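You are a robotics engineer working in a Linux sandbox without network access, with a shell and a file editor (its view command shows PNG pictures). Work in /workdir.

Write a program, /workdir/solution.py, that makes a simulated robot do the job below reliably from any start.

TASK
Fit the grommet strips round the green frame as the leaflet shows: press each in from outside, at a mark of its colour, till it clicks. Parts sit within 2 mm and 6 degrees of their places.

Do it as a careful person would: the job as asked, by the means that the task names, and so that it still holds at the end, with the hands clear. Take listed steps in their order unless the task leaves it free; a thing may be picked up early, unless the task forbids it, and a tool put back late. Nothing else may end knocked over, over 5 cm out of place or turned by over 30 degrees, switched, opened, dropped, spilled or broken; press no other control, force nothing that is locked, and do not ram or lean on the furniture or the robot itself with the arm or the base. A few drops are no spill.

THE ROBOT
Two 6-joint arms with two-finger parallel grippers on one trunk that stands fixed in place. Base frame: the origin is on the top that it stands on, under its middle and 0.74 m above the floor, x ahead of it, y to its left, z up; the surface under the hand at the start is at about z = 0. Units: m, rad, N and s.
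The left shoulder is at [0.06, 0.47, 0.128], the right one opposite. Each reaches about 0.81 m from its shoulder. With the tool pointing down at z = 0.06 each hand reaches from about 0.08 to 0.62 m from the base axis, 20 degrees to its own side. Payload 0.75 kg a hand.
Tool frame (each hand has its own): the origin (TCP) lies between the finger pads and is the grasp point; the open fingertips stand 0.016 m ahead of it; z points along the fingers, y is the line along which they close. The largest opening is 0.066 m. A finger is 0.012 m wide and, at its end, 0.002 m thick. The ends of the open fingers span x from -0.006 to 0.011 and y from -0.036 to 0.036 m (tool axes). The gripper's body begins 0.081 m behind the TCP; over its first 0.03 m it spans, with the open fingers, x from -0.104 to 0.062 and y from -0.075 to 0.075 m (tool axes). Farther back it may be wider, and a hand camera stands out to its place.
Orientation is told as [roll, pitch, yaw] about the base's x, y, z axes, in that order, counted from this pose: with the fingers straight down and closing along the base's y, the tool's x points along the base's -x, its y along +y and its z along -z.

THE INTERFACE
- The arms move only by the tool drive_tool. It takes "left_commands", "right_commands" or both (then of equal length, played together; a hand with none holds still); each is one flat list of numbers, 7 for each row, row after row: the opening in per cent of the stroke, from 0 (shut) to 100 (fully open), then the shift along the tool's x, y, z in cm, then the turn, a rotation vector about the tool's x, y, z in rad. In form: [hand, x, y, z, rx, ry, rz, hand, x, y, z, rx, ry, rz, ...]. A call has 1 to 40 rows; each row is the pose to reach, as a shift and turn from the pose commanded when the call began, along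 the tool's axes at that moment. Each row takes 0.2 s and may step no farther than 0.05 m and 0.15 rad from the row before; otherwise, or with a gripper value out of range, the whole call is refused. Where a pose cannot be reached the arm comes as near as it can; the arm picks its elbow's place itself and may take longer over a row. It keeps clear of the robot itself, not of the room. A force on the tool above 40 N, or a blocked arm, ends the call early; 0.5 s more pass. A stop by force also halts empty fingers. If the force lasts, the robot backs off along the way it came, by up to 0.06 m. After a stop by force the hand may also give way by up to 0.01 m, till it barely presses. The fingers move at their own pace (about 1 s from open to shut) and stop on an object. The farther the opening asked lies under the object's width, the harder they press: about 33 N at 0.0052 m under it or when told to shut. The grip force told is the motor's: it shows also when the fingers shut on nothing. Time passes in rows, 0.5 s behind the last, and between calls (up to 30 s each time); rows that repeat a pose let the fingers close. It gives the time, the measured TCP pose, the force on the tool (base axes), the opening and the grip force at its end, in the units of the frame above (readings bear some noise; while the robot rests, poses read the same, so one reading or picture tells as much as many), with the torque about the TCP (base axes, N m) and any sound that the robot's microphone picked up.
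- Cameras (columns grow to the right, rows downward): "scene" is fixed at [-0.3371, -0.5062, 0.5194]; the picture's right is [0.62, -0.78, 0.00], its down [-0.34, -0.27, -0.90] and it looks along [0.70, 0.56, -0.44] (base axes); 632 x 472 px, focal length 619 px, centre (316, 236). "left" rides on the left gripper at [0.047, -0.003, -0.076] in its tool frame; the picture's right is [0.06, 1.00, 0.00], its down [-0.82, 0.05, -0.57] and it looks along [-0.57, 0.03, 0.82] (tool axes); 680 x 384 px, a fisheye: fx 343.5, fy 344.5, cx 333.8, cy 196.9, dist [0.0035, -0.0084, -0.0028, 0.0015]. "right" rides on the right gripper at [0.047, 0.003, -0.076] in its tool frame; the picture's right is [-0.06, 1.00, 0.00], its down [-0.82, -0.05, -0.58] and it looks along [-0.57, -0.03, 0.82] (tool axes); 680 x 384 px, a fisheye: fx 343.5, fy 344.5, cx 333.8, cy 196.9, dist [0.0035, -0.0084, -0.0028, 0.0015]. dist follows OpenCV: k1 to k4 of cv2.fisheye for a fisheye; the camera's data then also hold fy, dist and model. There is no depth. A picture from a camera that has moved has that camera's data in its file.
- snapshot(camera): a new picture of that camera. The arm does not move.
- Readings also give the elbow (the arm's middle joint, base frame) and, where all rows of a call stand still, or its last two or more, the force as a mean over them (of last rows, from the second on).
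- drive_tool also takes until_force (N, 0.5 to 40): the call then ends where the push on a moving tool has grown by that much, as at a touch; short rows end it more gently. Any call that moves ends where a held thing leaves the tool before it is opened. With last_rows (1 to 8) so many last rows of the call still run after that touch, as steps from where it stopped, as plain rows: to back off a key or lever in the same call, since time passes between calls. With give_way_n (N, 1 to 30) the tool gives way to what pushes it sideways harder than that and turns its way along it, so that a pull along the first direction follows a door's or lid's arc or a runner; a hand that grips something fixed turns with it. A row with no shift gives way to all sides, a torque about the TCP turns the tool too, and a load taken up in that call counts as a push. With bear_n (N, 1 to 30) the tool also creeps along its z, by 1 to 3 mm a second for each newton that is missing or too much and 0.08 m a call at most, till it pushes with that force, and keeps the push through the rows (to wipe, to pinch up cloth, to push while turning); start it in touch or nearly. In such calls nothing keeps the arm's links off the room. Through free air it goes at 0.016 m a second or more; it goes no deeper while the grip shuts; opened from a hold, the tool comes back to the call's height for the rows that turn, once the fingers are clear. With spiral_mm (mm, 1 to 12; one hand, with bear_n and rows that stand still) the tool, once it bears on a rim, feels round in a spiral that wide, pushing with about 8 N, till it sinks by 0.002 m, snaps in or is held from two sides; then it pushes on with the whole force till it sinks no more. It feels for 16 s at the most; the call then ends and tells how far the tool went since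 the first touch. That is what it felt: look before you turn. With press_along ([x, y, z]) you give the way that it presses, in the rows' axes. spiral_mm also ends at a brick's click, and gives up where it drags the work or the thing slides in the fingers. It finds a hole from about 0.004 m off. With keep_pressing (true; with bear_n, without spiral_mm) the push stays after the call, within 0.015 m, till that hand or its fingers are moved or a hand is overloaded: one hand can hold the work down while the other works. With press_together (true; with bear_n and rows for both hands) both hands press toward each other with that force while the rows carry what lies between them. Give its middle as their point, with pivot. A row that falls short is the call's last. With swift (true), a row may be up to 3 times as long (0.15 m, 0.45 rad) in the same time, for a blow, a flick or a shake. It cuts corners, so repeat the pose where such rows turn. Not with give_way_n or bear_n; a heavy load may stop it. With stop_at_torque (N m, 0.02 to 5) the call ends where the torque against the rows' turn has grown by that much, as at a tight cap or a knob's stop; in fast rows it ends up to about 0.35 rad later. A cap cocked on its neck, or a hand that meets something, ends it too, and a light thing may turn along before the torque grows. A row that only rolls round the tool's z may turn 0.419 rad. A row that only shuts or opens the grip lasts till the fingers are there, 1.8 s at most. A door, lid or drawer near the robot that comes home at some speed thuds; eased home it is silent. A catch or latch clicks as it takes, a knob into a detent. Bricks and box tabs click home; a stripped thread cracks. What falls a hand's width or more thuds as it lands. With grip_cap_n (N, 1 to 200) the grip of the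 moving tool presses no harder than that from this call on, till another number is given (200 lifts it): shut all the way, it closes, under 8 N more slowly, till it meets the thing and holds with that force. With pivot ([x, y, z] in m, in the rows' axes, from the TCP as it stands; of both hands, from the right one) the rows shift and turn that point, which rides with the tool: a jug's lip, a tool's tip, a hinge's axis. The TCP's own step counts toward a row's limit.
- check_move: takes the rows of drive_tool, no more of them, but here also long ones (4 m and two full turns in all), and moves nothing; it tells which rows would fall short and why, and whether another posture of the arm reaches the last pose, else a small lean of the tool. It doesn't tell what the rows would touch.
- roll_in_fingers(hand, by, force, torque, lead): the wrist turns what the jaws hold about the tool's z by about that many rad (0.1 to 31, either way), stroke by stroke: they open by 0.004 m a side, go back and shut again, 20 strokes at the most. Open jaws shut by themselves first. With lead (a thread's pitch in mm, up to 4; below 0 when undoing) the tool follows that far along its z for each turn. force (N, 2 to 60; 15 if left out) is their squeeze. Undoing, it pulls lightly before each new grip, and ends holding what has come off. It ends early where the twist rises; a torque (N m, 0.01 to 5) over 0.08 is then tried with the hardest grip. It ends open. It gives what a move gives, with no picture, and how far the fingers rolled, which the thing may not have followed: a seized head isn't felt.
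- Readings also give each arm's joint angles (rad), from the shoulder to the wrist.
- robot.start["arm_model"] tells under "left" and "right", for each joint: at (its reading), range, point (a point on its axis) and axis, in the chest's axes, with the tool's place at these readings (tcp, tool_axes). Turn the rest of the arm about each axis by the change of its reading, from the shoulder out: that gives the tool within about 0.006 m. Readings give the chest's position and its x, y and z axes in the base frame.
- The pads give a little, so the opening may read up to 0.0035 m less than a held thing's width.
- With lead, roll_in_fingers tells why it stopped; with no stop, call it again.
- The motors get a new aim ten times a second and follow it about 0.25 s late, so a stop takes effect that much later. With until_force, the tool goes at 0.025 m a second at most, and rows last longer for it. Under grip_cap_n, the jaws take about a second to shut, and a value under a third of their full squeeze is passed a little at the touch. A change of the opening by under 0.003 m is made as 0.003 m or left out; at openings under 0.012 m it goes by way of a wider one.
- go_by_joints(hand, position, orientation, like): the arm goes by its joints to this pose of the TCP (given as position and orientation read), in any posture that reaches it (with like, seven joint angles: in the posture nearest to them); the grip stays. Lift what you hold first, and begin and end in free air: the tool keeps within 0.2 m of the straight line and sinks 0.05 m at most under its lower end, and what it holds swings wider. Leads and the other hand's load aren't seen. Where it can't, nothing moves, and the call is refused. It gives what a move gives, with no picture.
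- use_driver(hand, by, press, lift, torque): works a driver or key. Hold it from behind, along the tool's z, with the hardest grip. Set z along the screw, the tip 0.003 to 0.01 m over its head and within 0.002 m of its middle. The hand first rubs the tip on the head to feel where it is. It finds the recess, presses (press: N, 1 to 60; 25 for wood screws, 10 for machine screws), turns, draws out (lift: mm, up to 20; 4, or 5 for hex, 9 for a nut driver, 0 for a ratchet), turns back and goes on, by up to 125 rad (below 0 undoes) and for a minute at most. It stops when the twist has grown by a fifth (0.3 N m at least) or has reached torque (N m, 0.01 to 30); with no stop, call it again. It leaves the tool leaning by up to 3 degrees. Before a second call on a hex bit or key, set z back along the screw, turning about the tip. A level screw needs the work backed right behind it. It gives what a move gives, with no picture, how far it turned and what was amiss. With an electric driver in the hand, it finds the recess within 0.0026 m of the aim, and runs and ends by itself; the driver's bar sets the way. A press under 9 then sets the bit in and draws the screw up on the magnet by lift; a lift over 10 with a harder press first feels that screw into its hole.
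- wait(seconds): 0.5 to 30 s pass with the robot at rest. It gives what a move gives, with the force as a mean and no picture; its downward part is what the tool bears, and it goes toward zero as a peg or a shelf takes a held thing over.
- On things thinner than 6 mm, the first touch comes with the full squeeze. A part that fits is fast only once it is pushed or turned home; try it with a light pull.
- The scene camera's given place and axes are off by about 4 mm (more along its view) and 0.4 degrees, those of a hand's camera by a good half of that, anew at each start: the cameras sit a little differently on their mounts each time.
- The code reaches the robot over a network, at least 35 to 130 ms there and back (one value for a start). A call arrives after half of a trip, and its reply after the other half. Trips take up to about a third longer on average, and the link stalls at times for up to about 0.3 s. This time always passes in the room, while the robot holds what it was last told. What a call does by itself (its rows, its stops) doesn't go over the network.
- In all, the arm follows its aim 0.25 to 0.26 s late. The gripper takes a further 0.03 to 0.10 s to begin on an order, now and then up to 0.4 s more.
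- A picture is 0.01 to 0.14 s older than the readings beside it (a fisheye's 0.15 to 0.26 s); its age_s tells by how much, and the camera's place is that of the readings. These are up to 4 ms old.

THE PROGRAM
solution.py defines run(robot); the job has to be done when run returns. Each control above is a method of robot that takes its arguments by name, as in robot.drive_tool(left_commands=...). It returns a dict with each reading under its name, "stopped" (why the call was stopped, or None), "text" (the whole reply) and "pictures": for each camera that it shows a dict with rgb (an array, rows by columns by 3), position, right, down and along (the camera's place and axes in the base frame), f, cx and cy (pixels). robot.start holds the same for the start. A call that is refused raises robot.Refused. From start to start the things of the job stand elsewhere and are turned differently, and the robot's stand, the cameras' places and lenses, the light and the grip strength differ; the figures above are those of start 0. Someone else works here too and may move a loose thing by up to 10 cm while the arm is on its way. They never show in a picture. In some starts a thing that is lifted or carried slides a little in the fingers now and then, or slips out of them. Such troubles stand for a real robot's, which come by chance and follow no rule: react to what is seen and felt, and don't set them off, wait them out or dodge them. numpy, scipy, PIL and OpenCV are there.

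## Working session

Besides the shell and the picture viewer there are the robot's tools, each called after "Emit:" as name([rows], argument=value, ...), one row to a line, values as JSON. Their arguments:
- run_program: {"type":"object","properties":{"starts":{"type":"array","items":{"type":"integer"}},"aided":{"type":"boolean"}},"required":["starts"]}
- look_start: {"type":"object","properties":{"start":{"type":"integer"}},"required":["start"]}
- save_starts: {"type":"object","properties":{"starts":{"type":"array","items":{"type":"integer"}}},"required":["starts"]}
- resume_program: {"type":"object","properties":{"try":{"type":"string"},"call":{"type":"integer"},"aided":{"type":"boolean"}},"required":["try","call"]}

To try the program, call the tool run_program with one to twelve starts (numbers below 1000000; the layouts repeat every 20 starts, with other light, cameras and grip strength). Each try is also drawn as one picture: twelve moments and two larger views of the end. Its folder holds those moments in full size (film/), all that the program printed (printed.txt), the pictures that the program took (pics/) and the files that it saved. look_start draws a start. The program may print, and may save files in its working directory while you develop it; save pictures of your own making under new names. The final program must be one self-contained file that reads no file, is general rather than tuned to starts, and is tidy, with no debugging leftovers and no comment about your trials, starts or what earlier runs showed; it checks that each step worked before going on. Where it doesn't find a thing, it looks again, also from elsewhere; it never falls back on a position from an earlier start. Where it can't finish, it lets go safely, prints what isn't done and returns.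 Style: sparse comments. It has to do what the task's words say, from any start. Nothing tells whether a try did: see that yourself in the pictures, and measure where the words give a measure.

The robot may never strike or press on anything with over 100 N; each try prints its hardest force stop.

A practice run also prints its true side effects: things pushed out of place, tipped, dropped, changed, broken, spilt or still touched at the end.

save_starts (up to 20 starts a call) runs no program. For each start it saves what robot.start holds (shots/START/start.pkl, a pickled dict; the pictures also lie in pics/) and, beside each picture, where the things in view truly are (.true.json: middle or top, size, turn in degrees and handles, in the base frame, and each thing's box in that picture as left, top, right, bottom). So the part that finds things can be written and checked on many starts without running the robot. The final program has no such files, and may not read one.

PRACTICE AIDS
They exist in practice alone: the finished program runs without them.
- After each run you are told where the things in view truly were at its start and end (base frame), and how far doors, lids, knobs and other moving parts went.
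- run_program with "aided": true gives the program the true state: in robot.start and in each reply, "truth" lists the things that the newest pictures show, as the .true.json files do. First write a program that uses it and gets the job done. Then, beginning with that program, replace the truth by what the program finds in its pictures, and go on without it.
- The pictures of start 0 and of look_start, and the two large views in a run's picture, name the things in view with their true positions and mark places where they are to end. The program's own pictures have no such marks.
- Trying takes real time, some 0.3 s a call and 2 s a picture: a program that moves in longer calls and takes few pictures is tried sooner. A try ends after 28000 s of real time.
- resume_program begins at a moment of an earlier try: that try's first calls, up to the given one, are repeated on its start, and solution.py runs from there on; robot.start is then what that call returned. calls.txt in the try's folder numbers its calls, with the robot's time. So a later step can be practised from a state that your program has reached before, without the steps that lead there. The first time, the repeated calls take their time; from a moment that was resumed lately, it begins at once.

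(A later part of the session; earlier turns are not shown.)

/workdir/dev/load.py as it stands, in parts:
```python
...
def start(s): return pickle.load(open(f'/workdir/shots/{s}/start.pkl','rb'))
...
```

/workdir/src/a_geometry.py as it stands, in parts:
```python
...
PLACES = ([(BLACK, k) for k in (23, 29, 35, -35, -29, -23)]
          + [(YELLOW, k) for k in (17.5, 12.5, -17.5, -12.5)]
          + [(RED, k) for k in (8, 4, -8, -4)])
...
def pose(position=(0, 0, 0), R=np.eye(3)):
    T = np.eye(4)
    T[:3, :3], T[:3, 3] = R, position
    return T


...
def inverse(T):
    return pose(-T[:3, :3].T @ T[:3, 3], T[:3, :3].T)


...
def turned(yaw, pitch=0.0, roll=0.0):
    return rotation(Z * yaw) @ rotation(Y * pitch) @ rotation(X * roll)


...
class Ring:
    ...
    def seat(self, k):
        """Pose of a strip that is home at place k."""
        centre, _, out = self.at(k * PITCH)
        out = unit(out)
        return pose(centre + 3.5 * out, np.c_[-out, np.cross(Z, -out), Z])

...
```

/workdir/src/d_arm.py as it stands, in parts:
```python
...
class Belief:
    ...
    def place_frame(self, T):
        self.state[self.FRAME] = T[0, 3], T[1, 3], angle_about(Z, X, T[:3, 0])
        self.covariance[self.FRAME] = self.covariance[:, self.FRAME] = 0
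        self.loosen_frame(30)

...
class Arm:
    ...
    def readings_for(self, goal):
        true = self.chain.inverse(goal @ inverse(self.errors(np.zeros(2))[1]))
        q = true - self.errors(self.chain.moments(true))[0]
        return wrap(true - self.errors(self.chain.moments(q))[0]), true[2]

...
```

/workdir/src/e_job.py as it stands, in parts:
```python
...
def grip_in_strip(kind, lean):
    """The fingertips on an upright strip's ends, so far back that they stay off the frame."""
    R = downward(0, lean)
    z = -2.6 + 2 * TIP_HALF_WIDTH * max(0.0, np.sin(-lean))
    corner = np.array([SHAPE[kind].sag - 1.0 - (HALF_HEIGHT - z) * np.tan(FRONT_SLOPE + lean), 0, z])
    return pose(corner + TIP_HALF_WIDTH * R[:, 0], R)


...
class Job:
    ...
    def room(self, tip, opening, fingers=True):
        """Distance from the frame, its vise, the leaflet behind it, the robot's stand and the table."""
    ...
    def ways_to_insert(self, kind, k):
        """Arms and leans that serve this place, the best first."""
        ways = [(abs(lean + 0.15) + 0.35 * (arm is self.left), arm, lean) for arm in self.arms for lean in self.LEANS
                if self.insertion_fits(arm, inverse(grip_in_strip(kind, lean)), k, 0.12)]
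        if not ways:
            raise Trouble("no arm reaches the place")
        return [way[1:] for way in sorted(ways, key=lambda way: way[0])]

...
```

```bash
cd /workdir; cat src/b_vision.py; cat src/z_debug.py
```

```text
# ---------------------------------------------------------------- pictures

def greenness(rgb):
    return (rgb[..., 1] - np.maximum(rgb[..., 0], rgb[..., 2])) / (rgb.mean(-1) + 20)


def redness(rgb):
    return (rgb[..., 0] - 1.25 * rgb[..., 1]) / (rgb.mean(-1) + 15)


def yellowness(rgb):
    return 1.6 * (0.62 * np.minimum(rgb[..., 0], rgb[..., 1]) - rgb[..., 2]) / (rgb.mean(-1) + 15)


def darkness(rgb):
    return -0.8 * np.log(np.maximum(rgb[..., :2].max(-1), 0) + 15)


def blackness(rgb):
    return darkness(rgb) - 0.8 * np.ptp(rgb, axis=-1) / (np.maximum(rgb.mean(-1), 0) + 15)


TINT = {RED: redness, YELLOW: yellowness, BLACK: blackness}
SURE, DOUBTFUL = 0.7, 0.5  # likenesses of a strip


class Picture:
    def __init__(self, data):
        self.rgb = np.asarray(data["rgb"], np.float32)
        self.size = np.array(self.rgb.shape[1::-1])
        self.focal = np.array([data["f"], data["fy"]])
        self.centre = np.array([data["cx"], data["cy"]])
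        self.lens = np.r_[np.asarray(data["dist"])[::-1], 1.0]
        self.read_pose = pose(np.asarray(data["position"]) * 1000,
                              orthonormal([data["right"], data["down"], data["along"]]))
        self.fingers = np.zeros(self.rgb.shape[:2], np.uint8)

    def mask_fingers(self, T, opening):
        front, back = finger_outline(opening, np.linspace(90, 0, 10), np.linspace(0, 40, 5))
        for side, border in ((1, self.size[0]), (-1, 0)):
            uv = self.project(T, np.vstack([front, back]) * [1, side, 1])
            outline = np.vstack([uv, [border, uv[-1, 1]], [border, self.size[1]]])
            cv2.fillPoly(self.fingers, [np.round(outline).astype(np.int32)], 1)
        self.fingers = cv2.dilate(self.fingers, np.ones((5, 5)))

    def project(self, T, points):
        P = apply(T, points)
        radius = np.hypot(P[..., 0], P[..., 1]) + 1e-9
        angle = np.minimum(np.arctan2(radius, P[..., 2]), 1.4)
        scale = angle * np.polyval(self.lens, angle ** 2) / radius
        return P[..., :2] * scale[..., None] * self.focal + self.centre

    def ray(self, uv):
        flat = (uv - self.centre) / self.focal
        angle = seen = np.linalg.norm(flat, axis=-1, keepdims=True) + 1e-9
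        for _ in range(5):
            angle = seen / np.polyval(self.lens, angle ** 2)
        return np.concatenate([flat * np.sin(angle) / seen, np.cos(angle)], -1)

    def shows(self, uv, margin=6):
        return ((uv > margin) & (uv < self.size - 1 - margin)).all(-1)

    def lookup(self, image, uv):
        u, v = np.moveaxis(np.clip(np.round(uv), 0, self.size - 1).astype(int), -1, 0)
        return image[v, u]

    def normals(self, T, points, tangents):
        uv = self.project(T, points)
        along = unit(self.project(T, points + 0.1 * tangents) - uv)
        return uv, np.c_[-along[:, 1], along[:, 0]]

    def edges(self, uv, normal, reach, tint, step):
        """Where the tint falls off along each normal, to a fraction of a pixel (nan: nowhere)."""
        if not len(uv):
            return np.zeros(0)
        offsets = np.arange(-reach - 3, reach + 3.01, 0.5)
        line = uv[:, None] + offsets[:, None] * normal[:, None]
        aside = 0.6 * normal[:, None, ::-1] * [-1, 1]
        profile = sum(cv2.remap(self.rgb, (line + k * aside).astype(np.float32), None, cv2.INTER_CUBIC,
                                borderMode=cv2.BORDER_REPLICATE) for k in (-1, 0, 1)) / 3
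        level = tint(profile)
        fall = (level[:, :-6] - level[:, 6:])[:, 3:-3]
        at = fall.argmax(1) + 6
        window = profile[np.arange(len(uv))[:, None], at[:, None] + np.arange(-5, 6)]
        inner, outer = window[:, :2].mean(1), window[:, -2:].mean(1)
        # Only the part of the change that shading cannot make counts, unless one side is black.
        axis = outer - inner * ((outer * inner).sum(1) / ((inner ** 2).sum(1) + 1))[:, None]
        black = (outer.max(1) < 0.45 * inner.max(1)) | (tint in (darkness, blackness))
        axis[black] = (outer - inner)[black]
        mix = ((window - inner[:, None]) * axis[:, None]).sum(-1)
        mix = np.clip(mix / (((outer - inner) * axis).sum(1)[:, None] + 1e-6), -0.2, 1.2)
        found = offsets[at] + 2 - (mix[:, 1:-2] + mix[:, 2:-1]).sum(1) / 4
        return np.where((fall.max(1) > step) & (np.linalg.norm(axis, axis=1) > 10), found, np.nan)

    def spots(self, T, points, tangents, reach, hidden, weight):
        """Two rows of a fit for each small dark spot on a long surface: along it and across it."""
        uv, across = self.normals(T, points, tangents)
        along = across[:, ::-1] * [1, -1]
        found = np.full((len(uv), 2), np.nan)
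        for i, point in enumerate(points):
            size = 2.6 * self.focal[0] / np.linalg.norm(apply(T, point))
            b, a = np.meshgrid(*(np.arange(-int(2 * r), int(2 * r) + 1) / 2
                                 for r in (reach + 4, reach + 2.5 * size)), indexing="ij")
            pixels = (uv[i] + a[..., None] * along[i] + b[..., None] * across[i]).astype(np.float32)
            patch = cv2.remap(self.rgb, pixels, None, cv2.INTER_CUBIC, borderMode=cv2.BORDER_REPLICATE)
            patch = cv2.GaussianBlur(patch.max(-1), (0, 0), 1.2) + 10
            depth = 1 - patch / cv2.morphologyEx(patch, cv2.MORPH_CLOSE, np.ones((1, int(4 * size) | 1)))
            depth *= self.lookup(hidden, pixels) == 0
            peak = np.argmax(depth * (np.maximum(np.abs(a), np.abs(b)) <= reach))
            labels = ndimage.label(depth > 0.5 * depth.flat[peak])[0]
            mass = (depth - 0.5 * depth.flat[peak]) * (labels == labels.flat[peak])
            if depth.flat[peak] > 0.25 and np.ptp(b[mass > 0]) < 1.3 * size:
                found[i] = np.array([(mass * a).sum(), (mass * b).sum()]) / mass.sum()
        return (np.tile(points, (2, 1)), np.tile(uv, (2, 1)), np.vstack([along, across]),
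                found.T.ravel(), np.repeat([2 * weight, weight], len(uv)))

    def draw_strip(self, canvas, T, kind, corner=0, zoom=1):
        for group in SHAPE[kind].pieces(inverse(T)[:3, 3]):
            for piece in (self.project(T, group) - corner + 0.5) * zoom - 0.5:
                cv2.fillConvexPoly(canvas, cv2.convexHull((piece * 16).astype(np.int32)), 1, 8, 4)
        return canvas

    def strip_mask(self, T, kind, margin, zoom):
        uv = self.project(T, SHAPE[kind].corners)
        corner = np.floor(uv.min(0)) - margin
        size = (uv.max(0) + margin - corner).astype(int) * zoom
        return self.draw_strip(np.zeros(size[::-1], np.uint8), T, kind, corner, zoom), corner


class Fit:
    """A model's pose in a picture, drawn to the edges found and held by a prior covariance.

    `measure(T, reach)` gives model points, their pixels, normals, edge offsets and weights.
    """

    def __init__(self, picture, guess, prior, measure, reaches, start=np.zeros(6)):
        self.change, stiffness = start.copy(), np.linalg.inv(prior)
        for reach in reaches:
            points, uv, normal, offset, weight = measure(guess @ from_vector(self.change), reach)
            expected, seen = weight.sum(), np.isfinite(offset)
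            points, normal, weight = points[seen], normal[seen], weight[seen]
            target = (uv[seen] * normal).sum(1) + offset[seen]

            def miss(change):
                return (picture.project(guess @ from_vector(change), points) * normal).sum(1) - target

            error = miss(self.change)
            slope = np.array([(miss(self.change + d) - error) / d.sum()
                              for d in np.diag([0.02] * 3 + [2e-4] * 3)]).T
            step = np.zeros(6)
            for scale in np.geomspace(reach, reach / 5, 8):
                trust = weight / (1 + ((error + slope @ step) / scale) ** 2)
                self.information = slope.T @ (slope * trust[:, None])
                step = -np.linalg.solve(self.information + stiffness,
                                        slope.T @ (trust * error) + stiffness @ self.change)
            self.change = self.change + step
        self.pose = guess @ from_vector(self.change)
        self.support = weight[np.abs(error + slope @ step) < 0.9].sum()
        self.share = self.support / max(expected, 1)
        self.surprise = self.change @ stiffness @ self.change


def spread(*sigmas):
    return np.diag(np.square(sigmas))


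def finger_outline(opening, front, back):
    """Points at these heights on a finger's two edges, about the point midway between the fingertips."""
    return (np.c_[-TIP_HALF_WIDTH - np.tan(FRONT_SLOPE) * front, opening / 2 + 0.1 * front, -front],
            np.c_[TIP_HALF_WIDTH + 0.21 * back, opening / 2 + 2 + 0.4 * back, -back])


def finger_edges(picture, T, reach):
    height = np.linspace(2, 22, 12)
    end = np.outer(np.linspace(-3.6, 3.6, 8), X) + Y * STROKE / 2
    points = np.vstack([end, *finger_outline(STROKE, height, height)])
    tangents = np.repeat([[-1, 0, 0], [-np.tan(FRONT_SLOPE), 0.1, -1], [-0.21, -0.4, 1]], [8, 12, 12], 0)
    points, tangents = np.vstack([points, points * [1, -1, 1]]), np.vstack([tangents, tangents * [-1, 1, -1]])
    uv, normal = picture.normals(T, points, tangents)
    return points, uv, normal, picture.edges(uv, normal, reach, darkness, 0.35), np.full(len(uv), 2.0)


# ---------------------------------------------------------------- seeing the frame

def search_frame(picture, camera):
    """The frame's rough pose from its outline in a view from above, or None."""
    cell = 3.0
    grid = np.mgrid[-40:720:cell, -420:620:cell].transpose(1, 2, 0)
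    uv = picture.project(inverse(camera), np.dstack([grid, np.full(grid.shape[:2], FRAME_HEIGHT)]))
    green = (picture.lookup(greenness(picture.rgb), uv) > 0.11) & picture.shows(uv, 1)
    green = green.astype(np.float32)
    line = np.vstack([RING.line[::10], np.outer(np.arange(122, 210, 3.0), Y)])
    best = (0.0, None)
    for yaw in np.arange(-np.pi, np.pi, 0.087):
        template = np.zeros((151, 151), np.float32)
        template[tuple(np.round((line @ turned(yaw).T)[:, :2] / cell + 75).astype(int).T)] = 1
        template = cv2.GaussianBlur(template, (0, 0), 1.8) - cv2.GaussianBlur(template, (0, 0), 6)
        _, score, _, (j, i) = cv2.minMaxLoc(cv2.filter2D(green, -1, template, borderType=cv2.BORDER_CONSTANT))
        best = max(best, (score, pose([*grid[i, j], FRAME_HEIGHT], turned(yaw))), key=lambda b: b[0])
    return best[1] if best[0] > 25 else None


def pull_to_green(picture, guess, prior):
    """A change of the frame's pose that lays its centre line on the green pixels."""
    green = ndimage.binary_closing(greenness(picture.rgb) > 0.11, iterations=2)
    gap = ndimage.distance_transform_edt(~green) - ndimage.distance_transform_edt(green)
    gap = cv2.GaussianBlur(gap.astype(np.float32), (0, 0), 1.5)
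    line = np.vstack([RING.line[::8], np.outer(np.arange(130, 195, 3.0), Y)])
    change, stiffness = np.zeros(6), np.linalg.inv(prior)
    for scale in np.geomspace(20, 2, 18):
        T = guess @ from_vector(change)
        uv = picture.project(T, line)
        points = line[picture.shows(uv) & (picture.lookup(picture.fingers, uv) == 0)]
        depth = 2.5 * picture.focal[0] / np.linalg.norm(apply(T, points), axis=1)

        def miss(x):
            u, v = picture.project(guess @ from_vector(x), points).T
            return np.maximum(ndimage.map_coordinates(gap, [v, u], order=1, mode="nearest") + depth, 0)

        error = miss(change)
        slope = np.array([(miss(change + d) - miss(change - d)) / (2 * d.sum())
                          for d in np.diag([0.2] * 3 + [0.002] * 3)]).T
        trust = 0.1 / (1 + (error / scale) ** 2)
        change = change - np.linalg.solve(slope.T @ (slope * trust[:, None]) + stiffness,
                                          slope.T @ (trust * error) + stiffness @ change)
    return change


def frame_edges(picture, hidden, T, reach):
    """The head's outline, the ends of its marks and the eyelets under the marks."""
    eye = inverse(T)[:3, 3]
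    arc = np.arange(-RING.half_round + 1, RING.half_round, 1.0)
    close = np.linalg.norm(RING.at(arc)[0] - eye, axis=1) < 150
    arc = arc[(np.abs(arc) > 14) & (close | (np.arange(len(arc)) % 2 == 0))]
    centre, tangent, out = RING.at(arc)
    marked = (np.abs(arc[:, None] - RING.mark_arcs) < RING.mark_halves + 2).any(1)
    holed = np.abs(np.abs(arc) % PITCH - PITCH / 2) < 3
    gap = 2.5 + 1.3 * picture.focal[0] / np.linalg.norm(centre - eye, axis=1)
    found = []
    for side in (1, -1):
        points = RING.outline(arc, side, eye)
        uv, normal = picture.normals(T, points, tangent)

        def beyond(others):
            return ((uv - picture.project(T, others)) * normal).sum(1)

        normal *= np.sign(beyond(centre))[:, None]
        usable = ~(marked & (beyond(centre + Z * RING.mark_height) < gap + 0.5))
        usable &= ~(holed & (np.minimum(beyond(centre + 4 * out), beyond(centre - 5 * out)) < gap))
        usable &= picture.lookup(hidden, uv + 2 * normal) == 0
        found.append((points, uv, normal, usable, reach, 1.0))
    for end, across in itertools.product((1, -1), (0.0, 0.8)):
        centre, tangent, out = RING.at(RING.mark_arcs + end * RING.mark_halves)
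        points = centre + Z * RING.mark_height + across * out
        uv = picture.project(T, points)
        normal = unit(picture.project(T, points - end * 0.3 * tangent) - uv)
        view = unit(eye - points)
        usable = (view[:, 2] > 0.45) & (np.linalg.norm(points - eye, axis=1) < 260)
        found.append((points, uv, normal, usable, 2 * reach, 3.0))
    parts = []
    for points, uv, normal, usable, span, weight in found:
        usable &= picture.shows(uv) & (picture.lookup(hidden, uv) == 0)
        points, uv, normal = points[usable], uv[usable], normal[usable]
        offset = picture.edges(uv, normal, span, greenness, 0.07)
        parts.append((points, uv, normal, offset, np.full(len(uv), weight)))
    centre, tangent, out = RING.at(RING.eyelet_arcs)
    points = centre + RING.eyelet_depth * out
    uv = picture.project(T, points)
    usable = ((np.linalg.norm(points - eye, axis=1) < 165) & ((unit(eye - points) * out).sum(1) > 0.25)
              & picture.shows(uv, 20) & (picture.lookup(cv2.dilate(hidden, np.ones((9, 9))), uv) == 0))
    parts.append(picture.spots(T, points[usable], tangent[usable], 2 * reach, hidden, 3.0))
    return [np.concatenate(column) for column in zip(*parts)]


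def frame_fit(picture, hidden, guess, prior, thorough):
    """The frame's pose in the picture, or None; if thorough, it is also sought a little aside."""
    def fit(start, reaches=(5, 3, 2)):
        return Fit(picture, guess, prior, lambda T, reach: frame_edges(picture, hidden, T, reach), reaches, start)

    def merit(fit):
        return fit.support * fit.share ** 2 * (fit.surprise < 40)

    best = fit(np.zeros(6))
    if best.share < 0.85 and np.trace(prior[:3, :3]) > 9:
        best = max(best, fit(pull_to_green(picture, guess, prior), (7, 5, 3, 2, 2)), key=merit)
    if best.share < 0.85 and thorough:
        starts = [np.r_[x, y, 0, 0, 0, 0] for x, y in itertools.product((-6, -3, 0, 3, 6), repeat=2)]
        best = max([best] + [fit(start, (5, 3, 2, 2)) for start in starts], key=merit)
    return best if best.share > 0.7 and best.support > 9 and best.surprise < 40 else None


# ---------------------------------------------------------------- seeing strips

def strip_edges(picture, kind, held, T, reach):
    points, tangents = SHAPE[kind].edges(inverse(T)[:3, 3], not held)
    uv, normal = picture.normals(T, points, tangents)
    mask, corner = picture.strip_mask(T, kind, 8, 4)

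    def covered(pixels):
        u, v = np.clip((pixels - corner + 0.5) * 4, 0, np.array(mask.shape[::-1]) - 1).astype(int).T
        return mask[v, u] > 0

    normal[covered(uv + 0.8 * normal)] *= -1
    aside = normal[:, ::-1] * [-1, 1]
    usable = (picture.shows(uv) & covered(uv - 2.5 * normal) & ~covered(uv + 0.8 * normal)
              & ~covered(uv + 3 * normal + aside) & ~covered(uv + 3 * normal - aside))
    points, uv, normal = points[usable], uv[usable], normal[usable]
    rows = points, uv, normal, picture.edges(uv, normal, reach, TINT[kind], 0.16), np.full(len(uv), 3.0)
    dots = SHAPE[kind].roots - X * THICKNESS
    if not held or unit(inverse(T)[:3, 3] - dots[0])[0] > -0.4:
        return rows
    spots = picture.spots(T, dots, np.tile(Y, (kind, 1)), reach, np.zeros_like(picture.fingers),
                          3.0 if kind == BLACK else 12.0)
    return [np.concatenate(column) for column in zip(rows, spots)]


def match_strip(picture, level, kind, T, search, held=False):
    """Slides the strip's silhouette over the tint image; gives the likeness and the shifted pose."""
    mask, corner = picture.strip_mask(T, kind, 6, 3)
    template = cv2.resize(mask.astype(np.float32), None, fx=1 / 3, fy=1 / 3, interpolation=cv2.INTER_AREA)
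    if held:
        trim = 7 + int(0.08 * template.shape[1])
        template, corner = template[:, trim:-trim], corner + [trim, 0]
    size = np.array(template.shape[::-1]) + 2 * search
    region = cv2.getRectSubPix(level, tuple(map(int, size)), tuple(corner - search + (size - 1) / 2))
    _, score, _, at = cv2.minMaxLoc(cv2.matchTemplate(region, template, cv2.TM_CCOEFF_NORMED))
    uv = picture.project(T, np.zeros(3)) + at - search
    return score, pose(picture.ray(uv) * np.linalg.norm(T[:3, 3]), T[:3, :3])


def strip_fits(picture, kind, seeds, search, prior, held=False):
    """Fits the most promising of the seed poses; gives each fit with its likeness."""
    level = TINT[kind](picture.rgb)
    if kind == BLACK and not held:
        level = np.where(picture.fingers > 0, np.median(level[picture.fingers == 0]), level)
    matches = sorted((match_strip(picture, level, kind, T, search, held) for T in seeds), key=lambda m: -m[0])
    fits = [Fit(picture, T, prior(T), lambda T, reach: strip_edges(picture, kind, held, T, reach), (4, 3, 2, 2))
            for _, T in matches[:5]]
    return [(match_strip(picture, level, kind, fit.pose, 1, held)[0], fit) for fit in fits]


def strip_blobs(picture, camera, kind):
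    """Places near the table where the picture shows a patch of this strip's colour and size."""
    level = cv2.GaussianBlur({**TINT, BLACK: darkness}[kind](picture.rgb), (0, 0), 0.8)
    width = int(20 * picture.focal[0] / camera[2, 3]) | 1
    raised = cv2.morphologyEx(level, cv2.MORPH_TOPHAT, np.ones((width, width)))
    if kind == RED:
        mask = level > 0.42
    elif kind == YELLOW:
        mask = (raised > 0.24) & (level > 0.1) & (picture.fingers == 0)
    else:
        mask = (raised > 0.45) & (np.abs(redness(picture.rgb)) < 0.45) & (picture.fingers == 0)
    _, _, stats, centres = cv2.connectedComponentsWithStats(mask.astype(np.uint8))
    places = []
    for (_, _, w, h, area), uv in zip(stats[1:], centres[1:]):
        ray = camera[:3, :3] @ picture.ray(uv)
        if ray[2] > -0.45 or not picture.shows(uv, 10):
            continue
        distance = (10 - camera[2, 3]) / ray[2]
        pixel = distance / picture.focal[0]
        if 28 * kind < area * pixel ** 2 < 170 * kind and max(w, h) * pixel < 2 * HALF_LENGTH[kind] + 16:
            places.append(camera[:3, 3] + distance * ray)
    return places


def resting_strip(picture, camera, kind, place, headings, search):
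    """Pose and likeness of a strip that lies near this place in one of the ways that it can lie."""
    def prior(T):
        up = (camera @ T)[2, :3]
        return linalg.block_diag(16 * np.eye(3) - 7 * np.outer(up, up), 0.015 ** 2 * np.eye(3) + 0.01 * np.outer(up, up))

    seeds = [inverse(camera) @ pose(place, turned(heading, pitch))
             for pitch in (UPRIGHT, ON_PEGS, ON_BACK) for heading in headings]
    score, fit = max(strip_fits(picture, kind, seeds, search, prior),
                     key=lambda r: r[0] + 0.35 * r[1].share - 0.06 * abs((camera @ r[1].pose)[2, 0]))
    strip = camera @ fit.pose
    return strip, min(score, 0.25 + fit.share) * (-8 < strip[2, 3] < 28)




# ======== debug hooks (not part of the final file)
import pickle, time, traceback, functools, copy
np.set_printoptions(precision=2, suppress=True, linewidth=200)
LOG = []; TRACE = []; NCALL = [0]; CLOCK = [0.0]; DEPTH = [0]; STATES = {}
def deg(v): return np.r_[v[:3], np.degrees(v[3:])]
def T_(*a): TRACE.append('%4d %6.1f %s' % (NCALL[0], CLOCK[0], ' ' * DEPTH[0] + ' '.join(('%.2f' % x if isinstance(x, float) else str(x)) for x in a)))
class Proxy:
    def __init__(s, r): s.r = r; s.start = r.start; s.Refused = r.Refused
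    def __getattr__(s, name):
        def call(**kw):
            o = getattr(s.r, name)(**kw); NCALL[0] += 1; CLOCK[0] = o.get('t', CLOCK[0])
            e = {k: v for k, v in o.items() if k != 'pictures'}
            e['pictures'] = {c: {k: v for k, v in p.items() if k != 'rgb'} for c, p in (o.get('pictures') or {}).items()}
            LOG.append(('call', NCALL[0], name, kw, e))
            if o.get('truth'):
                tr = o['truth']; TRUE['last'] = tr['things'] if isinstance(tr, dict) and 'things' in tr else tr if isinstance(tr, list) else [t for v in tr.values() for t in (v['things'] if isinstance(v, dict) else v)]
                for t in TRUE['last']:
                    if t['name'] == 'frame jig': TRUE['jig'] = t
            for l in o['text'].split('\n'):
                if 'out of reach' in l or l.startswith(('heard', 'stopped')) or 'short' in l: T_('!!', l[:230])
            return o
        return call
def hook(cls, name, before=None, after=None):
    f = getattr(cls, name)
    @functools.wraps(f)
    def g(*a, **k):
        if before: before(*a, **k)
        DEPTH[0] += 1
        try: r = f(*a, **k)
        except Trouble as t:
            if not hasattr(t, 'told'): t.told = 1; T_('TROUBLE', name, str(t)[:150])
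            raise
        finally: DEPTH[0] -= 1
        if after: after(r, *a, **k)
        return r
    setattr(cls, name, g)
FITS = []
hook(Fit, '__init__', after=lambda r, s, p, g, prior, *a: (setattr(s, 'm2', s.change @ np.linalg.solve(prior, s.change)), FITS.append(s), FITS.__delitem__(slice(0, -9))))
def after_frame(r, s, arm, pic, camera, insist):
    f = FITS[-1] if FITS and FITS[-1] is not getattr(s, '_f', None) else None
    if f is None: return
    if r or insist: T_('frame', arm.side[0], r, deg(f.change), f.support, f.share, 'm2 %.0f' % f.m2)
    LOG.append(('frame', NCALL[0], arm.side, r, f.pose, f.information, arm.last_looked, arm.tip_in_camera, s.belief.state.copy(), f.support, f.share, s._pre))
def before_frame(s, arm, pic, camera, insist):
    s._f = FITS[-1] if FITS else None
    view = lambda st: inverse(camera(st)) @ s.belief.frame(st); sl = s.belief.slope(view) if insist else None
    s._pre = (view(s.belief.state), sl if sl is None else sl @ s.belief.covariance @ sl.T, list(s.entered), arm.load and (arm.load.kind, arm.held), arm.width())
hook(Job, 'see_frame', before=before_frame, after=after_frame)
hook(Job, 'spot_again', after=lambda r, s, arm, st: (T_('spot', r is not None and deg(to_vector(inverse(st.pose) @ r)), FITS[-1].share), LOG.append(('spot', NCALL[0], arm.side, st.kind, st.pose, r, arm.tip() @ inverse(arm.tip_in_camera), arm.tip_in_camera))))
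def after_held(r, s, arm, pic):
    G = inverse(arm.held); T_('held', G[:3, 3], 'lean', float(lean_of(arm.held)), 'lead', float(finger_lead(arm.held, arm.load.kind)), 'd', deg(to_vector(inverse(s._h) @ arm.held)), FITS[-1].support, FITS[-1].share)
    LOG.append(('held', NCALL[0], arm.side, arm.load.kind, arm.tip_in_camera @ s._h, arm.tip_in_camera @ arm.held, arm.tip_in_camera))
hook(Job, 'see_held', before=lambda s, arm, pic: setattr(s, '_h', arm.held), after=after_held)
def desc(st): a = attitude(both_ways_up(st.pose)[0]); return '%s%s %.0f/%.0f:%.2f' % (COLOUR[st.kind][0], np.round(st.pose[:3, 3]).astype(int), *np.degrees(a), st.rank)
def after_strips(r, s, pic, cam, kinds, near=None):
    T_('strips', len(r), *[desc(x) for x in r]); LOG.append(('strips', NCALL[0], cam, kinds, near, [(x.kind, x.pose) for x in r]))
hook(Job, 'see_strips', after=after_strips)
hook(Approach, 'come', after=lambda r, s, g: (T_('come', (s.arm.tip() - g)[:3, 3] @ np.c_[s.way, np.cross(Z, s.way), Z] if abs(s.way[2]) < .5 else (s.arm.tip() - g)[:3, 3], 'trim', np.round(s.trim * 1000).astype(int)),
     LOG.append(('come', NCALL[0], s.arm.side, s.arm.chain.inverse(s.arm.aim), s.arm.joints(), s.sides, s.run, s.arm.chain.moments(s.arm.joints()), s.passes))))
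hook(Approach, 'advance', after=lambda r, s, g: T_('advance', (s.arm.tip() - g)[:3, 3] @ np.c_[s.way, np.cross(Z, s.way), Z] if abs(s.way[2]) < .5 else (s.arm.tip() - g)[:3, 3], 'F', np.array(s.arm.reply[s.arm.side + '_force'])))
hook(Arm, 'grip', after=lambda r, s, o: T_('grip', s.side[0], float(o), '->', float(s.width())))
hook(Job, 'plan_grip', after=lambda r, s, st, w: T_('plan_grip', desc(st), r and (r[0].side, round(float(r[2]), 2))))
hook(Job, 'ways_to_insert', after=lambda r, s, kind, k: T_('ways', [(a.side[0], l) for a, l in r[:4]]))
hook(Job, 'plan_relay', after=lambda r, s, a, w: T_('relay', r[1][:2, 3], float(np.degrees(attitude(r[1])[0]))))
hook(Job, 'plan_pinch', after=lambda r, s, kind, k: T_('pinch', r[0].side, r[1][:, 2], float(r[2])))
for n in ('pick', 'put_down', 'press_home', 'clear_hands', 'rescue', 'search_round', 'survey', 'learn_arm', 'find_frame'):
    hook(Job, n, before=functools.partial(lambda n, *a: T_(n.upper()), n))
K_ = [None]; TRUE = {}
def true_rel(arm, k):
    if 'jig' not in TRUE: return ''
    j = TRUE['jig']; F = pose([*(np.array(j['centre'][:2]) * 1000), 85], turned(np.radians(j['yaw'] + 90))) @ pose([0, -210.5, 0]); S = F @ RING.seat(k)
    c = [(apply(inverse(S), np.array(t['centre']) * 1000), t) for t in TRUE['last'] if 'grommet' in t['name']]
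    if not c: return ''
    p, t = min(c, key=lambda c: np.linalg.norm(c[0]))
    return 'TRUE %s yaw %.0f tilt %s' % (np.round(p - [3.0, 0, 0], 1), (t['yaw'] + 90 - np.degrees(angle_about(Z, X, S[:3, 0])) + 90) % 180 - 90, t['tilt'])
def rel(s, arm, cam):
    if not arm.load and K_[0] is not None and 'jig' in TRUE: T_('STRIP', true_rel(arm, K_[0]))
    if arm.load and K_[0] is not None:
        E = inverse(s.seat(K_[0])) @ cam @ arm.tip_in_camera @ arm.held
        if abs(E[2, 3]) < 8 and abs(E[0, 3]) < 30:
            tips = apply(E, SHAPE[arm.load.kind].tips).mean(0) - SHAPE[arm.load.kind].tips.mean(0)
            T_('REL tips', tips, deg(to_vector(E))[3:], true_rel(arm, K_[0])); LOG.append(('rel', NCALL[0], arm.side, arm.load.kind, K_[0], tips, E))
hook(Job, 'look', after=lambda r, s, arm, *a: rel(s, arm, r[1]))
hook(Job, 'insert', before=lambda s, arm, k: (T_('INSERT', arm.side, k), K_.__setitem__(0, k)), after=lambda *a: K_.__setitem__(0, None))
JOB = [None]
hook(Job, 'press_home', before=lambda s, kind, k: K_.__setitem__(0, k))
hook(Job, 'fetch', before=lambda s, kind, k: K_.__setitem__(0, None))
hook(Job, 'push_in', after=lambda r, s, a, h: T_('PUSH gap', float(r), 'lead', float(finger_lead(a.arm.held, a.arm.load.kind)), 'lean', float(lean_of(a.arm.held))))
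hook(Job, 'plan_rescue', after=lambda r, s, st: T_('plan_rescue', desc(st), r[0].side, r[1][:3, 2], float(r[2])))
def look_after_push(r, s, g):
    if abs(s.way[2]) < .5 and s.arm.load and CHECK_PUSH:
        job = JOB[0]; keep = job.belief.state.copy(), job.belief.covariance.copy(), s.arm.held, s.arm.last_looked
        job.belief.loosen_frame(.4); see = job.see_held; job.see_held = lambda *a: None
        try: job.look(s.arm)
        except Trouble: pass
        del job.see_held; job.belief.state, job.belief.covariance, s.arm.held, s.arm.last_looked = keep
hook(Approach, 'press', after=lambda r, s, g, f, rise=0: T_('press', f, rise, 'x', float((inverse(JOB[0].seat(K_[0])) @ s.arm.tip() @ s.arm.held)[0, 3]), (s.arm.tip() - g)[:3, 3] @ np.c_[np.cross(Z, s.way), Z], 'F', np.array(s.arm.reply[s.arm.side + '_force'])))
hook(Approach, 'advance', after=look_after_push)
hook(Approach, 'press', after=lambda r, s, g, *a: look_after_push(r, s, g))
def save_state(s, kind, k):
    T_('=====', COLOUR[kind], k, 'frame', s.belief.state[34:] * [1, 1, 57.3]); DEPTH[0] = 0
hook(Job, 'fit_strip', before=save_state, after=lambda r, s, kind, k: T_('DONE' if r else 'FAILED', k))
hook(Job, '__init__', after=lambda r, s, robot: JOB.__setitem__(0, s))
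_run = run
def run(robot):
    t0 = time.time(); c0 = time.process_time()
    try: _run(Proxy(robot))
    except BaseException: print(traceback.format_exc()[-900:])
    finally:
        st = dict(robot.start); st['pictures'] = {c: {k: v for k, v in p.items() if k != 'rgb'} for c, p in st['pictures'].items()}
        pickle.dump((st, LOG), open('log.pkl', 'wb')); open('trace.txt', 'w').write('\n'.join(TRACE) + '\n')
        print('calls', NCALL[0], 'sim', CLOCK[0], 'real %.0f cpu %.0f' % (time.time() - t0, time.process_time() - c0), 'done', sum(' DONE' in l for l in TRACE), 'troubles', sum('TROUBLE' in l for l in TRACE))
CHECK_PUSH = False
```

```bash
cd /workdir; awk '/===== black 29/,/===== black 35/' runs/033_start1/trace.txt | grep -Ev ' come |frame . True' | sed 's/  */ /g; s/\[ /[/g' | cut -c1-140 | head -40; echo; awk '/===== black 23/,/===== black 29/' runs/033_start6/trace.txt | grep -Ev ' come |frame . True' | sed 's/  */ /g; s/\[ /[/g' | cut -c1-140 | head -30
```

```text
 71 169.5 ===== black 29 frame [340.92 94.86 -0.08]
 71 169.5 ways [('l', 0.5)]
 71 169.5 PICK
 71 169.5 plan_grip b[416 -223 11] 0/1:0.92 ('right', -0.16)
 75 179.8 spot [-2.1 0.48 0.36 0.16 -0.7 -0.01] 0.37
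 77 184.1 advance [1.09 -1.55 0.52] F [0.1 -0.1 2.3]
 78 186.1 grip r 0.00 -> 34.80
 80 187.5 held [-4.98 0.11 -2.83] lean -0.17 lead -0.27 d [-0.17 -0.07 0.18 -0.11 0.33 0.37] 234.00 0.94
 80 187.5 PUT_DOWN
 80 187.5 relay [185. -35.] 0.00
 82 194.1 held [-5.19 0.06 -2.5 ] lean -0.17 lead -0.51 d [0.19 0. -0.32 0.1 -0.2 -0.46] 243.00 0.98
 84 198.3 advance [1.61 1.75 2.54] F [-0.8 0.4 7.4]
 85 200.1 grip r 49.84 -> 48.80
 86 201.5 PICK
 86 201.5 plan_grip b[185 -35 5] 0/-0:2.00 ('right', -0.15)
 89 207.1 spot [1.5 1.39 0.44 0.05 0.2 -0.46] 0.31
 91 211.7 advance [-0.3 0.54 -0.03] F [-0.6 0.6 2.7]
 92 213.7 grip r 0.00 -> 34.80
 94 215.2 held [-6.36 0.06 -2.73] lean -0.14 lead -1.44 d [0.19 -0.03 0.37 -0.07 -0.35 0.19] 243.00 0.98
 94 215.2 PUT_DOWN
 94 215.2 relay [185. -35.] 0.00
 96 219.9 held [-6.42 0.08 -2.64] lean -0.14 lead -1.52 d [0.07 -0.02 -0.09 0.12 -0.05 0.09] 243.00 0.99
 98 224.2 advance [1.42 0.31 2.72] F [0.4 3.2 9.9]
 99 226.0 grip r 49.84 -> 48.80
 100 227.4 PICK
 100 227.4 plan_grip b[185 -35 5] 0/-0:2.00 ('right', -0.15)
 103 233.0 spot [1.09 0.36 0.91 0.06 0.07 -0.4 ] 0.33
 104 234.8 advance [1.1 -0.29 -1.23] F [-0.7 -1.4 2.1]
 105 236.7 grip r 0.00 -> 34.80
 107 238.0 held [-4.95 0.09 -3.06] lean -0.15 lead 0.02 d [0.3 -0.08 -0.15 0.03 -0.24 0.06] 240.00 0.96
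 107 238.0 PUT_DOWN
 107 238.0 relay [185. -35.] 0.00
 109 242.9 held [-4.88 0.09 -3.15] lean -0.15 lead 0.11 d [-0.07 0. 0.09 -0.05 -0.01 -0. ] 237.00 0.95
 111 247.1 advance [1.32 0.36 2.67] F [-1.2 3.6 9. ]
 112 248.8 grip r 49.84 -> 48.80
 113 250.2 PICK
 113 250.2 plan_grip b[185 -35 5] 0/-0:2.00 ('right', -0.15)
 116 255.9 spot [1.65 -0.38 -0.31 -0.01 0.29 -0.15] 0.28
 117 257.7 advance [0.26 0.89 0.64] F [0.2 1.8 3.1]
 118 259.7 grip r 0.00 -> 34.80

 24 58.9 ===== black 23 frame [344.62 36.52 -4.57]
 24 58.9 ways [('l', 0.5)]
 24 58.9 PICK
 24 58.9 plan_grip b[413 -267 14] 1/0:0.92 ('right', -0.16)
 27 67.0 spot [0.1 -0.44 1.48 0.21 -0.31 -0.02] 0.48
 28 69.2 advance [0.53 0.42 -0.85] F [0.2 1.2 3.3]
 29 71.0 grip r 0.00 -> 34.90
 31 72.4 held [-5.92 -0.01 -3.39] lean -0.15 lead -0.94 d [0.11 -0.02 -0.48 0.18 -0.15 -0.2 ] 240.00 0.96
 31 72.4 PUT_DOWN
 31 72.4 relay [170. -50.] 0.00
 33 79.9 held [-6. 0.02 -3.29] lean -0.15 lead -0.99 d [0.06 -0.02 -0.07 -0.04 -0.3 0.05] 249.00 1.00
 35 84.0 advance [2.11 0.17 2.38] F [0.2 2.7 9.2]
 36 86.7 grip r 49.84 -> 50.00
 37 88.1 PICK
 37 88.1 plan_grip b[170 -50 5] 0/-0:2.00 ('right', -0.15)
 40 94.0 spot [2.1 -0.03 0.67 0.1 0.02 0.17] 0.39
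 42 99.0 advance [1.12 -0.81 -0.37] F [-0.6 0.5 2.8]
 43 101.0 grip r 0.00 -> 34.90
 45 102.5 held [-4.76 0.04 -2.83] lean -0.15 lead 0.12 d [0.19 -0.05 -0.21 -0.08 -0.21 -0.18] 249.00 1.00
 45 102.5 PUT_DOWN
 45 102.5 relay [170. -50.] 0.00
 47 107.3 held [-4.79 0.08 -2.79] lean -0.15 lead 0.08 d [0.03 -0.04 -0.04 0.16 0.03 0.17] 249.00 1.00
 49 111.6 advance [0.97 -0.22 2.41] F [0.2 3.2 8.9]
 50 114.3 grip r 49.84 -> 50.00
 51 115.7 PICK
 51 115.7 plan_grip b[170 -50 5] 0/-0:2.00 ('right', -0.15)
 54 121.2 spot [0.96 -0.4 0.7 0.08 -0.11 0.08] 0.41
 56 125.8 advance [0.65 0.2 0.09] F [-0.1 1. 2.8]
 57 127.6 grip r 0.00 -> 34.90
 59 129.1 held [-4.93 0.01 -2.14] lean -0.15 lead -0.20 d [0.19 -0.02 -0.21 -0.23 -0.18 -0.21] 249.00 1.00
```

```bash
cd /workdir; cat dev/load.py | head -60; ls dev; python3 - <<'E'
import pickle
s=pickle.load(open('shots/1/start.pkl','rb'))
for side in ('left','right'):
    m=s['arm_model'][side]; print(side, m['range'], m['point'])
E
```

```text
import sys,glob,pickle,json,time
sys.path.insert(0,'/workdir/dev')
for f in sorted(glob.glob('/workdir/src/[a-y]_*.py')): exec(compile(open(f).read(),f,'exec'))
from view import montage,plot
np.set_printoptions(precision=2,suppress=True,linewidth=200)
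def deg(v): return np.r_[v[:3],np.degrees(v[3:])]
def start(s): return pickle.load(open(f'/workdir/shots/{s}/start.pkl','rb'))
def toolpose(r,side): 
    a=r[side+'_orientation']; return pose(np.array(r[side+'_position'])*1000,downward(a[2],a[1],a[0]))
def dots(pic,T,meas,z=2,box=None,gam=1):
    pts,uv,n,o,w=meas; im=cv2.resize((255*(pic.rgb/255)**gam).astype(np.uint8),None,fx=z,fy=z,interpolation=cv2.INTER_CUBIC)
    P=lambda u:tuple(((u+.5)*z*16-8).astype(int))
    for a,b,c in zip(uv,n,o):
        if np.isfinite(c): cv2.circle(im,P(a+b*c),14,(0,0,255),-1,cv2.LINE_AA,4)
        cv2.circle(im,P(a),12,(255,0,255) if not abs(c)<.9 else (0,255,255),-1,cv2.LINE_AA,4)
    return im if box is None else im[box[1]*z:box[3]*z,box[0]*z:box[2]*z]
from PIL import Image
class Run:
    def __init__(s,name):
        s.dir=glob.glob(f'/workdir/runs/{name}*')[0]; s.start,s.log=pickle.load(open(s.dir+'/log.pkl','rb'))
        s.files=[f for f in sorted(glob.glob(s.dir+'/pics/*.png'),key=lambda f:int(f.split('/')[-1].split('_')[0])) if not f.split('/')[-1].startswith('000_')]
        s.snaps=[e for e in s.log if e[0]=='call' and e[2]=='snapshot']; s.file={e[1]:f for e,f in zip(s.snaps,s.files)}; s.call={e[1]:e for e in s.log if e[0]=='call'}
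    def rgb(s,n): return np.array(Image.open(s.file[n]).convert('RGB'))
    def pic(s,n):
        d=dict(list(s.call[n][4]['pictures'].values())[0]); d['rgb']=s.rgb(n); return Picture(d)
    def of(s,kind,n=None): return [e for e in s.log if e[0]==kind and (n is None or e[1]==n)]
def aims(r,side):
    """commanded and measured joints after each drive call"""
    ch=Chain(r.start,side); aim=toolpose(r.start,side); out={}
    for n,e in sorted(r.call.items()):
        if e[2]=='drive_tool' and side+'_commands' in e[3]:
            row=np.array(e[3][side+'_commands'][-7:]); aim=aim@from_vector(np.r_[row[1:4]*10,row[4:]])
            if e[4]['stopped']: aim=toolpose(e[4],side)
            out[n]=(ch.inverse(aim),ch.inverse(toolpose(e[4],side)),np.array(e[4][side+'_force']))
    return ch,out
ba.py
ba2.py
build.sh
e1.py
e2.py
e3.py
e4.py
e5.py
ed.py
geo.py
kin.py
lib0.py
lib1.py
lib2.py
load.py
mk.sh
old_solution.py
pinch_t.py
pre012.py
sba.py
state.py
t1.py
t10.py
t11.py
t12.py
t13.py
t14.py
t2.py
t20.py
t21.py
t22.py
t23.py
t3.py
t30.py
t31.py
t32.py
t33.py
t34.py
t35.py
t4.py
t40.py
t41.py
t42.py
t43.py
t44.py
t45.py
t46.py
t5.py
t6.py
t7.py
t8.py
t9.py
tr.sh
view.py
left [[-3.05433, 3.05433], [-1.81514, 1.22173], [0.0, 0.0], [0.03491, 3.10669], [-3.05433, 3.05433], [-1.8326, 2.19911], [-3.05433, 3.05433]] [[0.06, 0.47, -0.048], [0.06, 0.47, 0.0], [0.06, 0.47, 0.0], [0.1773, 0.3085, 0.2318], [0.2905, 0.1526, 0.2855], [0.3471, 0.0746, 0.3124], [0.3456, 0.0765, 0.2076]]
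right [[-3.05433, 3.05433], [-1.81514, 1.22173], [0.0, 0.0], [0.03491, 3.10669], [-3.05433, 3.05433], [-1.8326, 2.19911], [-3.05433, 3.05433]] [[0.06, -0.47, -0.048], [0.06, -0.47, 0.0], [0.06, -0.47, 0.0], [0.1313, -0.3838, 0.2847], [0.2547, -0.2347, 0.335], [0.3164, -0.1602, 0.3601], [0.315, -0.1616, 0.2554]]
```

```bash
cd /workdir; ls shots/1 shots/1/pics; cat > dev/t50.py <<'E'
exec(open('/workdir/dev/load.py').read())
class Fake:
    def __init__(s,n): s.start=start(n)
def job_for(n):
    job=Job(Fake(n))
    tr=json.load(open(glob.glob(f'/workdir/shots/{n}/pics/*scene.true.json')[0])); th=tr['things'] if isinstance(tr,dict) else tr
    j=[t for t in th if t['name']=='frame jig'][0]
    F=pose([*(np.array(j['centre'][:2])*1000),85],turned(np.radians(j['yaw']+90)))@pose([0,-210.5,0])
    job.belief.place_frame(F); job.board=[np.array(t['centre'])*1000 for t in th if 'grommet' in t['name']]
    return job
if __name__=='__main__':
  for n in range(20):
    job=job_for(n); out=[]
    for kind,k in PLACES:
        try: w=job.ways_to_insert(kind,k)
        except Trouble: w=[]
        out.append('%s:%s'%(k,(w[0][0].side[0]+'%.2f'%w[0][1]+'/%d'%len(w)) if w else 'NONE'))
    print(n,np.round(job.belief.state[34:]*[1,1,57.3]),' '.join(o for o in out if '-0.15' not in o))
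E
python3 dev/t50.py
```

```text
shots/1:
pics
start.pkl

shots/1/pics:
000_left.json
000_left.png
000_left.true.json
000_right.json
000_right.png
000_right.true.json
000_scene.json
000_scene.png
000_scene.true.json
0 [340.  98.   0.] 23:l0.15/6 29:l0.50/1 17.5:l-0.05/8
1 [340.  98.   0.] 23:l0.15/6 29:l0.50/1 17.5:l-0.05/8
2 [340.  98.   0.] 23:l0.15/6 29:l0.50/1 17.5:l-0.05/8
3 [290.  98.   0.] 23:l-0.05/8 29:r-0.25/7
4 [340.  48.   0.] 23:l0.36/3 17.5:l0.15/6
5 [340.  48.   0.] 23:l0.36/3 17.5:l0.15/6
6 [342.  36.  -5.] 23:l0.50/1 17.5:l0.29/4 12.5:l-0.05/8
7 [249.  67.  -7.] 23:r0.22/12 -29:r0.22/10 -23:r0.22/10 -17.5:l0.05/7
8 [340.  98.   0.] 23:l0.15/6 29:l0.50/1 17.5:l-0.05/8
9 [340.  98.   0.] 23:l0.15/6 29:l0.50/1 17.5:l-0.05/8
10 [290.  98.   0.] 23:l0.05/7 29:r-0.25/7
11 [340.  48.   0.] 23:l0.36/3 17.5:l0.22/5
12 [290.  98.   0.] 23:l0.05/7 29:r-0.25/7
13 [340.  48.   0.] 23:l0.36/3 17.5:l0.22/5
14 [340.  98.   0.] 23:l0.15/6 29:l0.50/1 17.5:l-0.05/8
15 [340.  48.   0.] 23:l0.36/3 17.5:l0.22/5
16 [340.  98.   0.] 23:l0.15/6 29:l0.50/1 17.5:l-0.05/8
17 [340.  98.   0.] 23:l0.15/6 29:l0.50/1 17.5:l-0.05/8
18 [340.  48.   0.] 23:l0.36/3 17.5:l0.15/6
19 [290.  48.   0.] 23:r0.43/7 17.5:l-0.05/8
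```

```bash
cd /workdir; cat > dev/t51.py <<'E'
__name__='x'; exec(open('/workdir/dev/t50.py').read())
def margin(arm,T):
    q,elbow=arm.readings_for(T); c=arm.chain
    return np.array([min((q-c.limits[:,0]).min(),(c.limits[:,1]-q).min()),q[2]-c.straight-.23,1.6-abs(q[3]),q[4]-.15])-.03
for n,kind,k in ((0,4,29),(6,4,23),(6,3,17.5),(4,4,23),(19,4,23)):
    job=job_for(n); print(n,k)
    for arm in job.arms:
      for lean in (-.35,-.25,.22,.29,.36,.43,.5,.57,.64):
        held=inverse(grip_in_strip(kind,lean))
        poses=[job.seat(k)@pose([x,0,z])@inverse(held) for x,z in ((-26,26),(-26,0),(0,0))]
        m=np.array([margin(arm,T) for T in poses])
        if m.min()>-.25: print('  ',arm.side,lean,'min',m.min(0),'elbow',m[:,1],'room',np.array([job.room(T,0,False) for T in poses]))
E
python3 dev/t51.py
```

```text
0 29
   left 0.22 min [0.07 0.01 1.53 1.11] elbow [0.01 0.16 0.45] room [83.14 68.97 69.18]
   left 0.29 min [0.08 0.25 1.51 0.98] elbow [0.25 0.34 0.57] room [85.73 61.16 60.86]
   left 0.36 min [0.09 0.41 1.49 0.86] elbow [0.41 0.48 0.68] room [77.32 53.18 52.35]
   left 0.43 min [0.11 0.54 1.46 0.74] elbow [0.54 0.6  0.78] room [68.7  45.19 43.81]
   left 0.5 min [0.13 0.65 1.43 0.62] elbow [0.65 0.7  0.86] room [59.99 37.45 35.47]
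   left 0.57 min [0.17 0.74 1.38 0.51] elbow [0.74 0.79 0.94] room [51.33 30.37 27.76]
   left 0.64 min [0.21 0.83 1.32 0.4 ] elbow [0.83 0.87 1.01] room [42.9  24.64 21.51]
6 23
   left 0.43 min [0.3  0.11 1.29 0.97] elbow [0.11 0.22 0.45] room [71.12 48.69 47.51]
   left 0.5 min [0.38 0.28 1.22 0.87] elbow [0.28 0.36 0.55] room [62.77 41.59 39.79]
   left 0.57 min [0.42 0.4  1.14 0.77] elbow [0.4  0.47 0.63] room [54.53 35.27 32.92]
   left 0.64 min [0.46 0.5  1.05 0.69] elbow [0.5  0.56 0.71] room [46.63 30.35 27.67]
   right 0.5 min [ 0.22 -0.02  1.08  1.3 ] elbow [-0.02  0.13  0.22] room [62.77 41.59 39.79]
   right 0.57 min [0.27 0.09 1.01 1.26] elbow [0.09 0.2  0.27] room [54.53 35.27 32.92]
   right 0.64 min [0.29 0.17 0.93 1.23] elbow [0.17 0.26 0.32] room [46.63 30.35 27.67]
6 17.5
   left 0.22 min [ 0.25 -0.03  1.4   1.23] elbow [-0.03  0.13  0.35] room [73.87 62.17 74.92]
   left 0.29 min [0.35 0.17 1.34 1.15] elbow [0.17 0.27 0.45] room [81.8  66.94 67.22]
   left 0.36 min [0.41 0.3  1.27 1.07] elbow [0.3  0.38 0.53] room [82.16 59.86 59.47]
   left 0.43 min [0.45 0.4  1.2  0.99] elbow [0.4  0.48 0.6 ] room [74.18 52.93 51.88]
   left 0.5 min [0.48 0.49 1.12 0.93] elbow [0.49 0.55 0.67] room [66.21 46.47 44.79]
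   left 0.57 min [0.51 0.57 1.03 0.87] elbow [0.57 0.62 0.73] room [58.44 40.85 38.68]
   left 0.64 min [0.53 0.64 0.93 0.83] elbow [0.64 0.69 0.78] room [51.08 36.59 34.21]
4 23
   left 0.36 min [0.32 0.13 1.32 1.04] elbow [0.13 0.24 0.45] room [79.44 56.15 55.6 ]
   left 0.43 min [0.4  0.29 1.26 0.94] elbow [0.29 0.37 0.55] room [71.12 48.69 47.51]
   left 0.5 min [0.44 0.41 1.19 0.86] elbow [0.41 0.48 0.64] room [62.77 41.59 39.79]
   left 0.57 min [0.48 0.51 1.1  0.78] elbow [0.51 0.57 0.71] room [54.53 35.27 32.92]
   left 0.64 min [0.51 0.6  1.   0.7 ] elbow [0.6  0.65 0.78] room [46.63 30.35 27.67]
   right 0.64 min [ 0.17 -0.07  0.94  1.24] elbow [-0.07  0.08  0.2 ] room [46.63 30.35 27.67]
19 23
   left 0.22 min [0.38 0.21 1.42 1.14] elbow [0.21 0.31 0.5 ] room [72.54 60.84 71.78]
   left 0.29 min [0.45 0.35 1.36 1.05] elbow [0.35 0.43 0.59] room [80.43 63.71 63.76]
   left 0.36 min [0.49 0.46 1.29 0.97] elbow [0.46 0.53 0.67] room [79.44 56.15 55.6 ]
   left 0.43 min [0.53 0.55 1.22 0.89] elbow [0.55 0.62 0.75] room [71.12 48.69 47.51]
   left 0.5 min [0.56 0.64 1.14 0.82] elbow [0.64 0.69 0.81] room [62.77 41.59 39.79]
   left 0.57 min [0.59 0.71 1.05 0.75] elbow [0.71 0.76 0.87] room [54.53 35.27 32.92]
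   left 0.64 min [0.6  0.78 0.94 0.7 ] elbow [0.78 0.83 0.93] room [46.63 30.35 27.67]
   right 0.29 min [ 0.17 -0.19  1.29  1.36] elbow [-0.19  0.06  0.19] room [80.43 63.71 63.76]
   right 0.36 min [0.26 0.02 1.22 1.31] elbow [0.02 0.16 0.25] room [79.44 56.15 55.6 ]
   right 0.43 min [0.31 0.12 1.15 1.27] elbow [0.12 0.23 0.31] room [71.12 48.69 47.51]
   right 0.5 min [0.34 0.2  1.07 1.24] elbow [0.2  0.29 0.36] room [62.77 41.59 39.79]
   right 0.57 min [0.36 0.27 1.   1.21] elbow [0.27 0.35 0.4 ] room [54.53 35.27 32.92]
   right 0.64 min [0.37 0.32 0.92 1.18] elbow [0.32 0.39 0.44] room [46.63 30.35 27.67]
```

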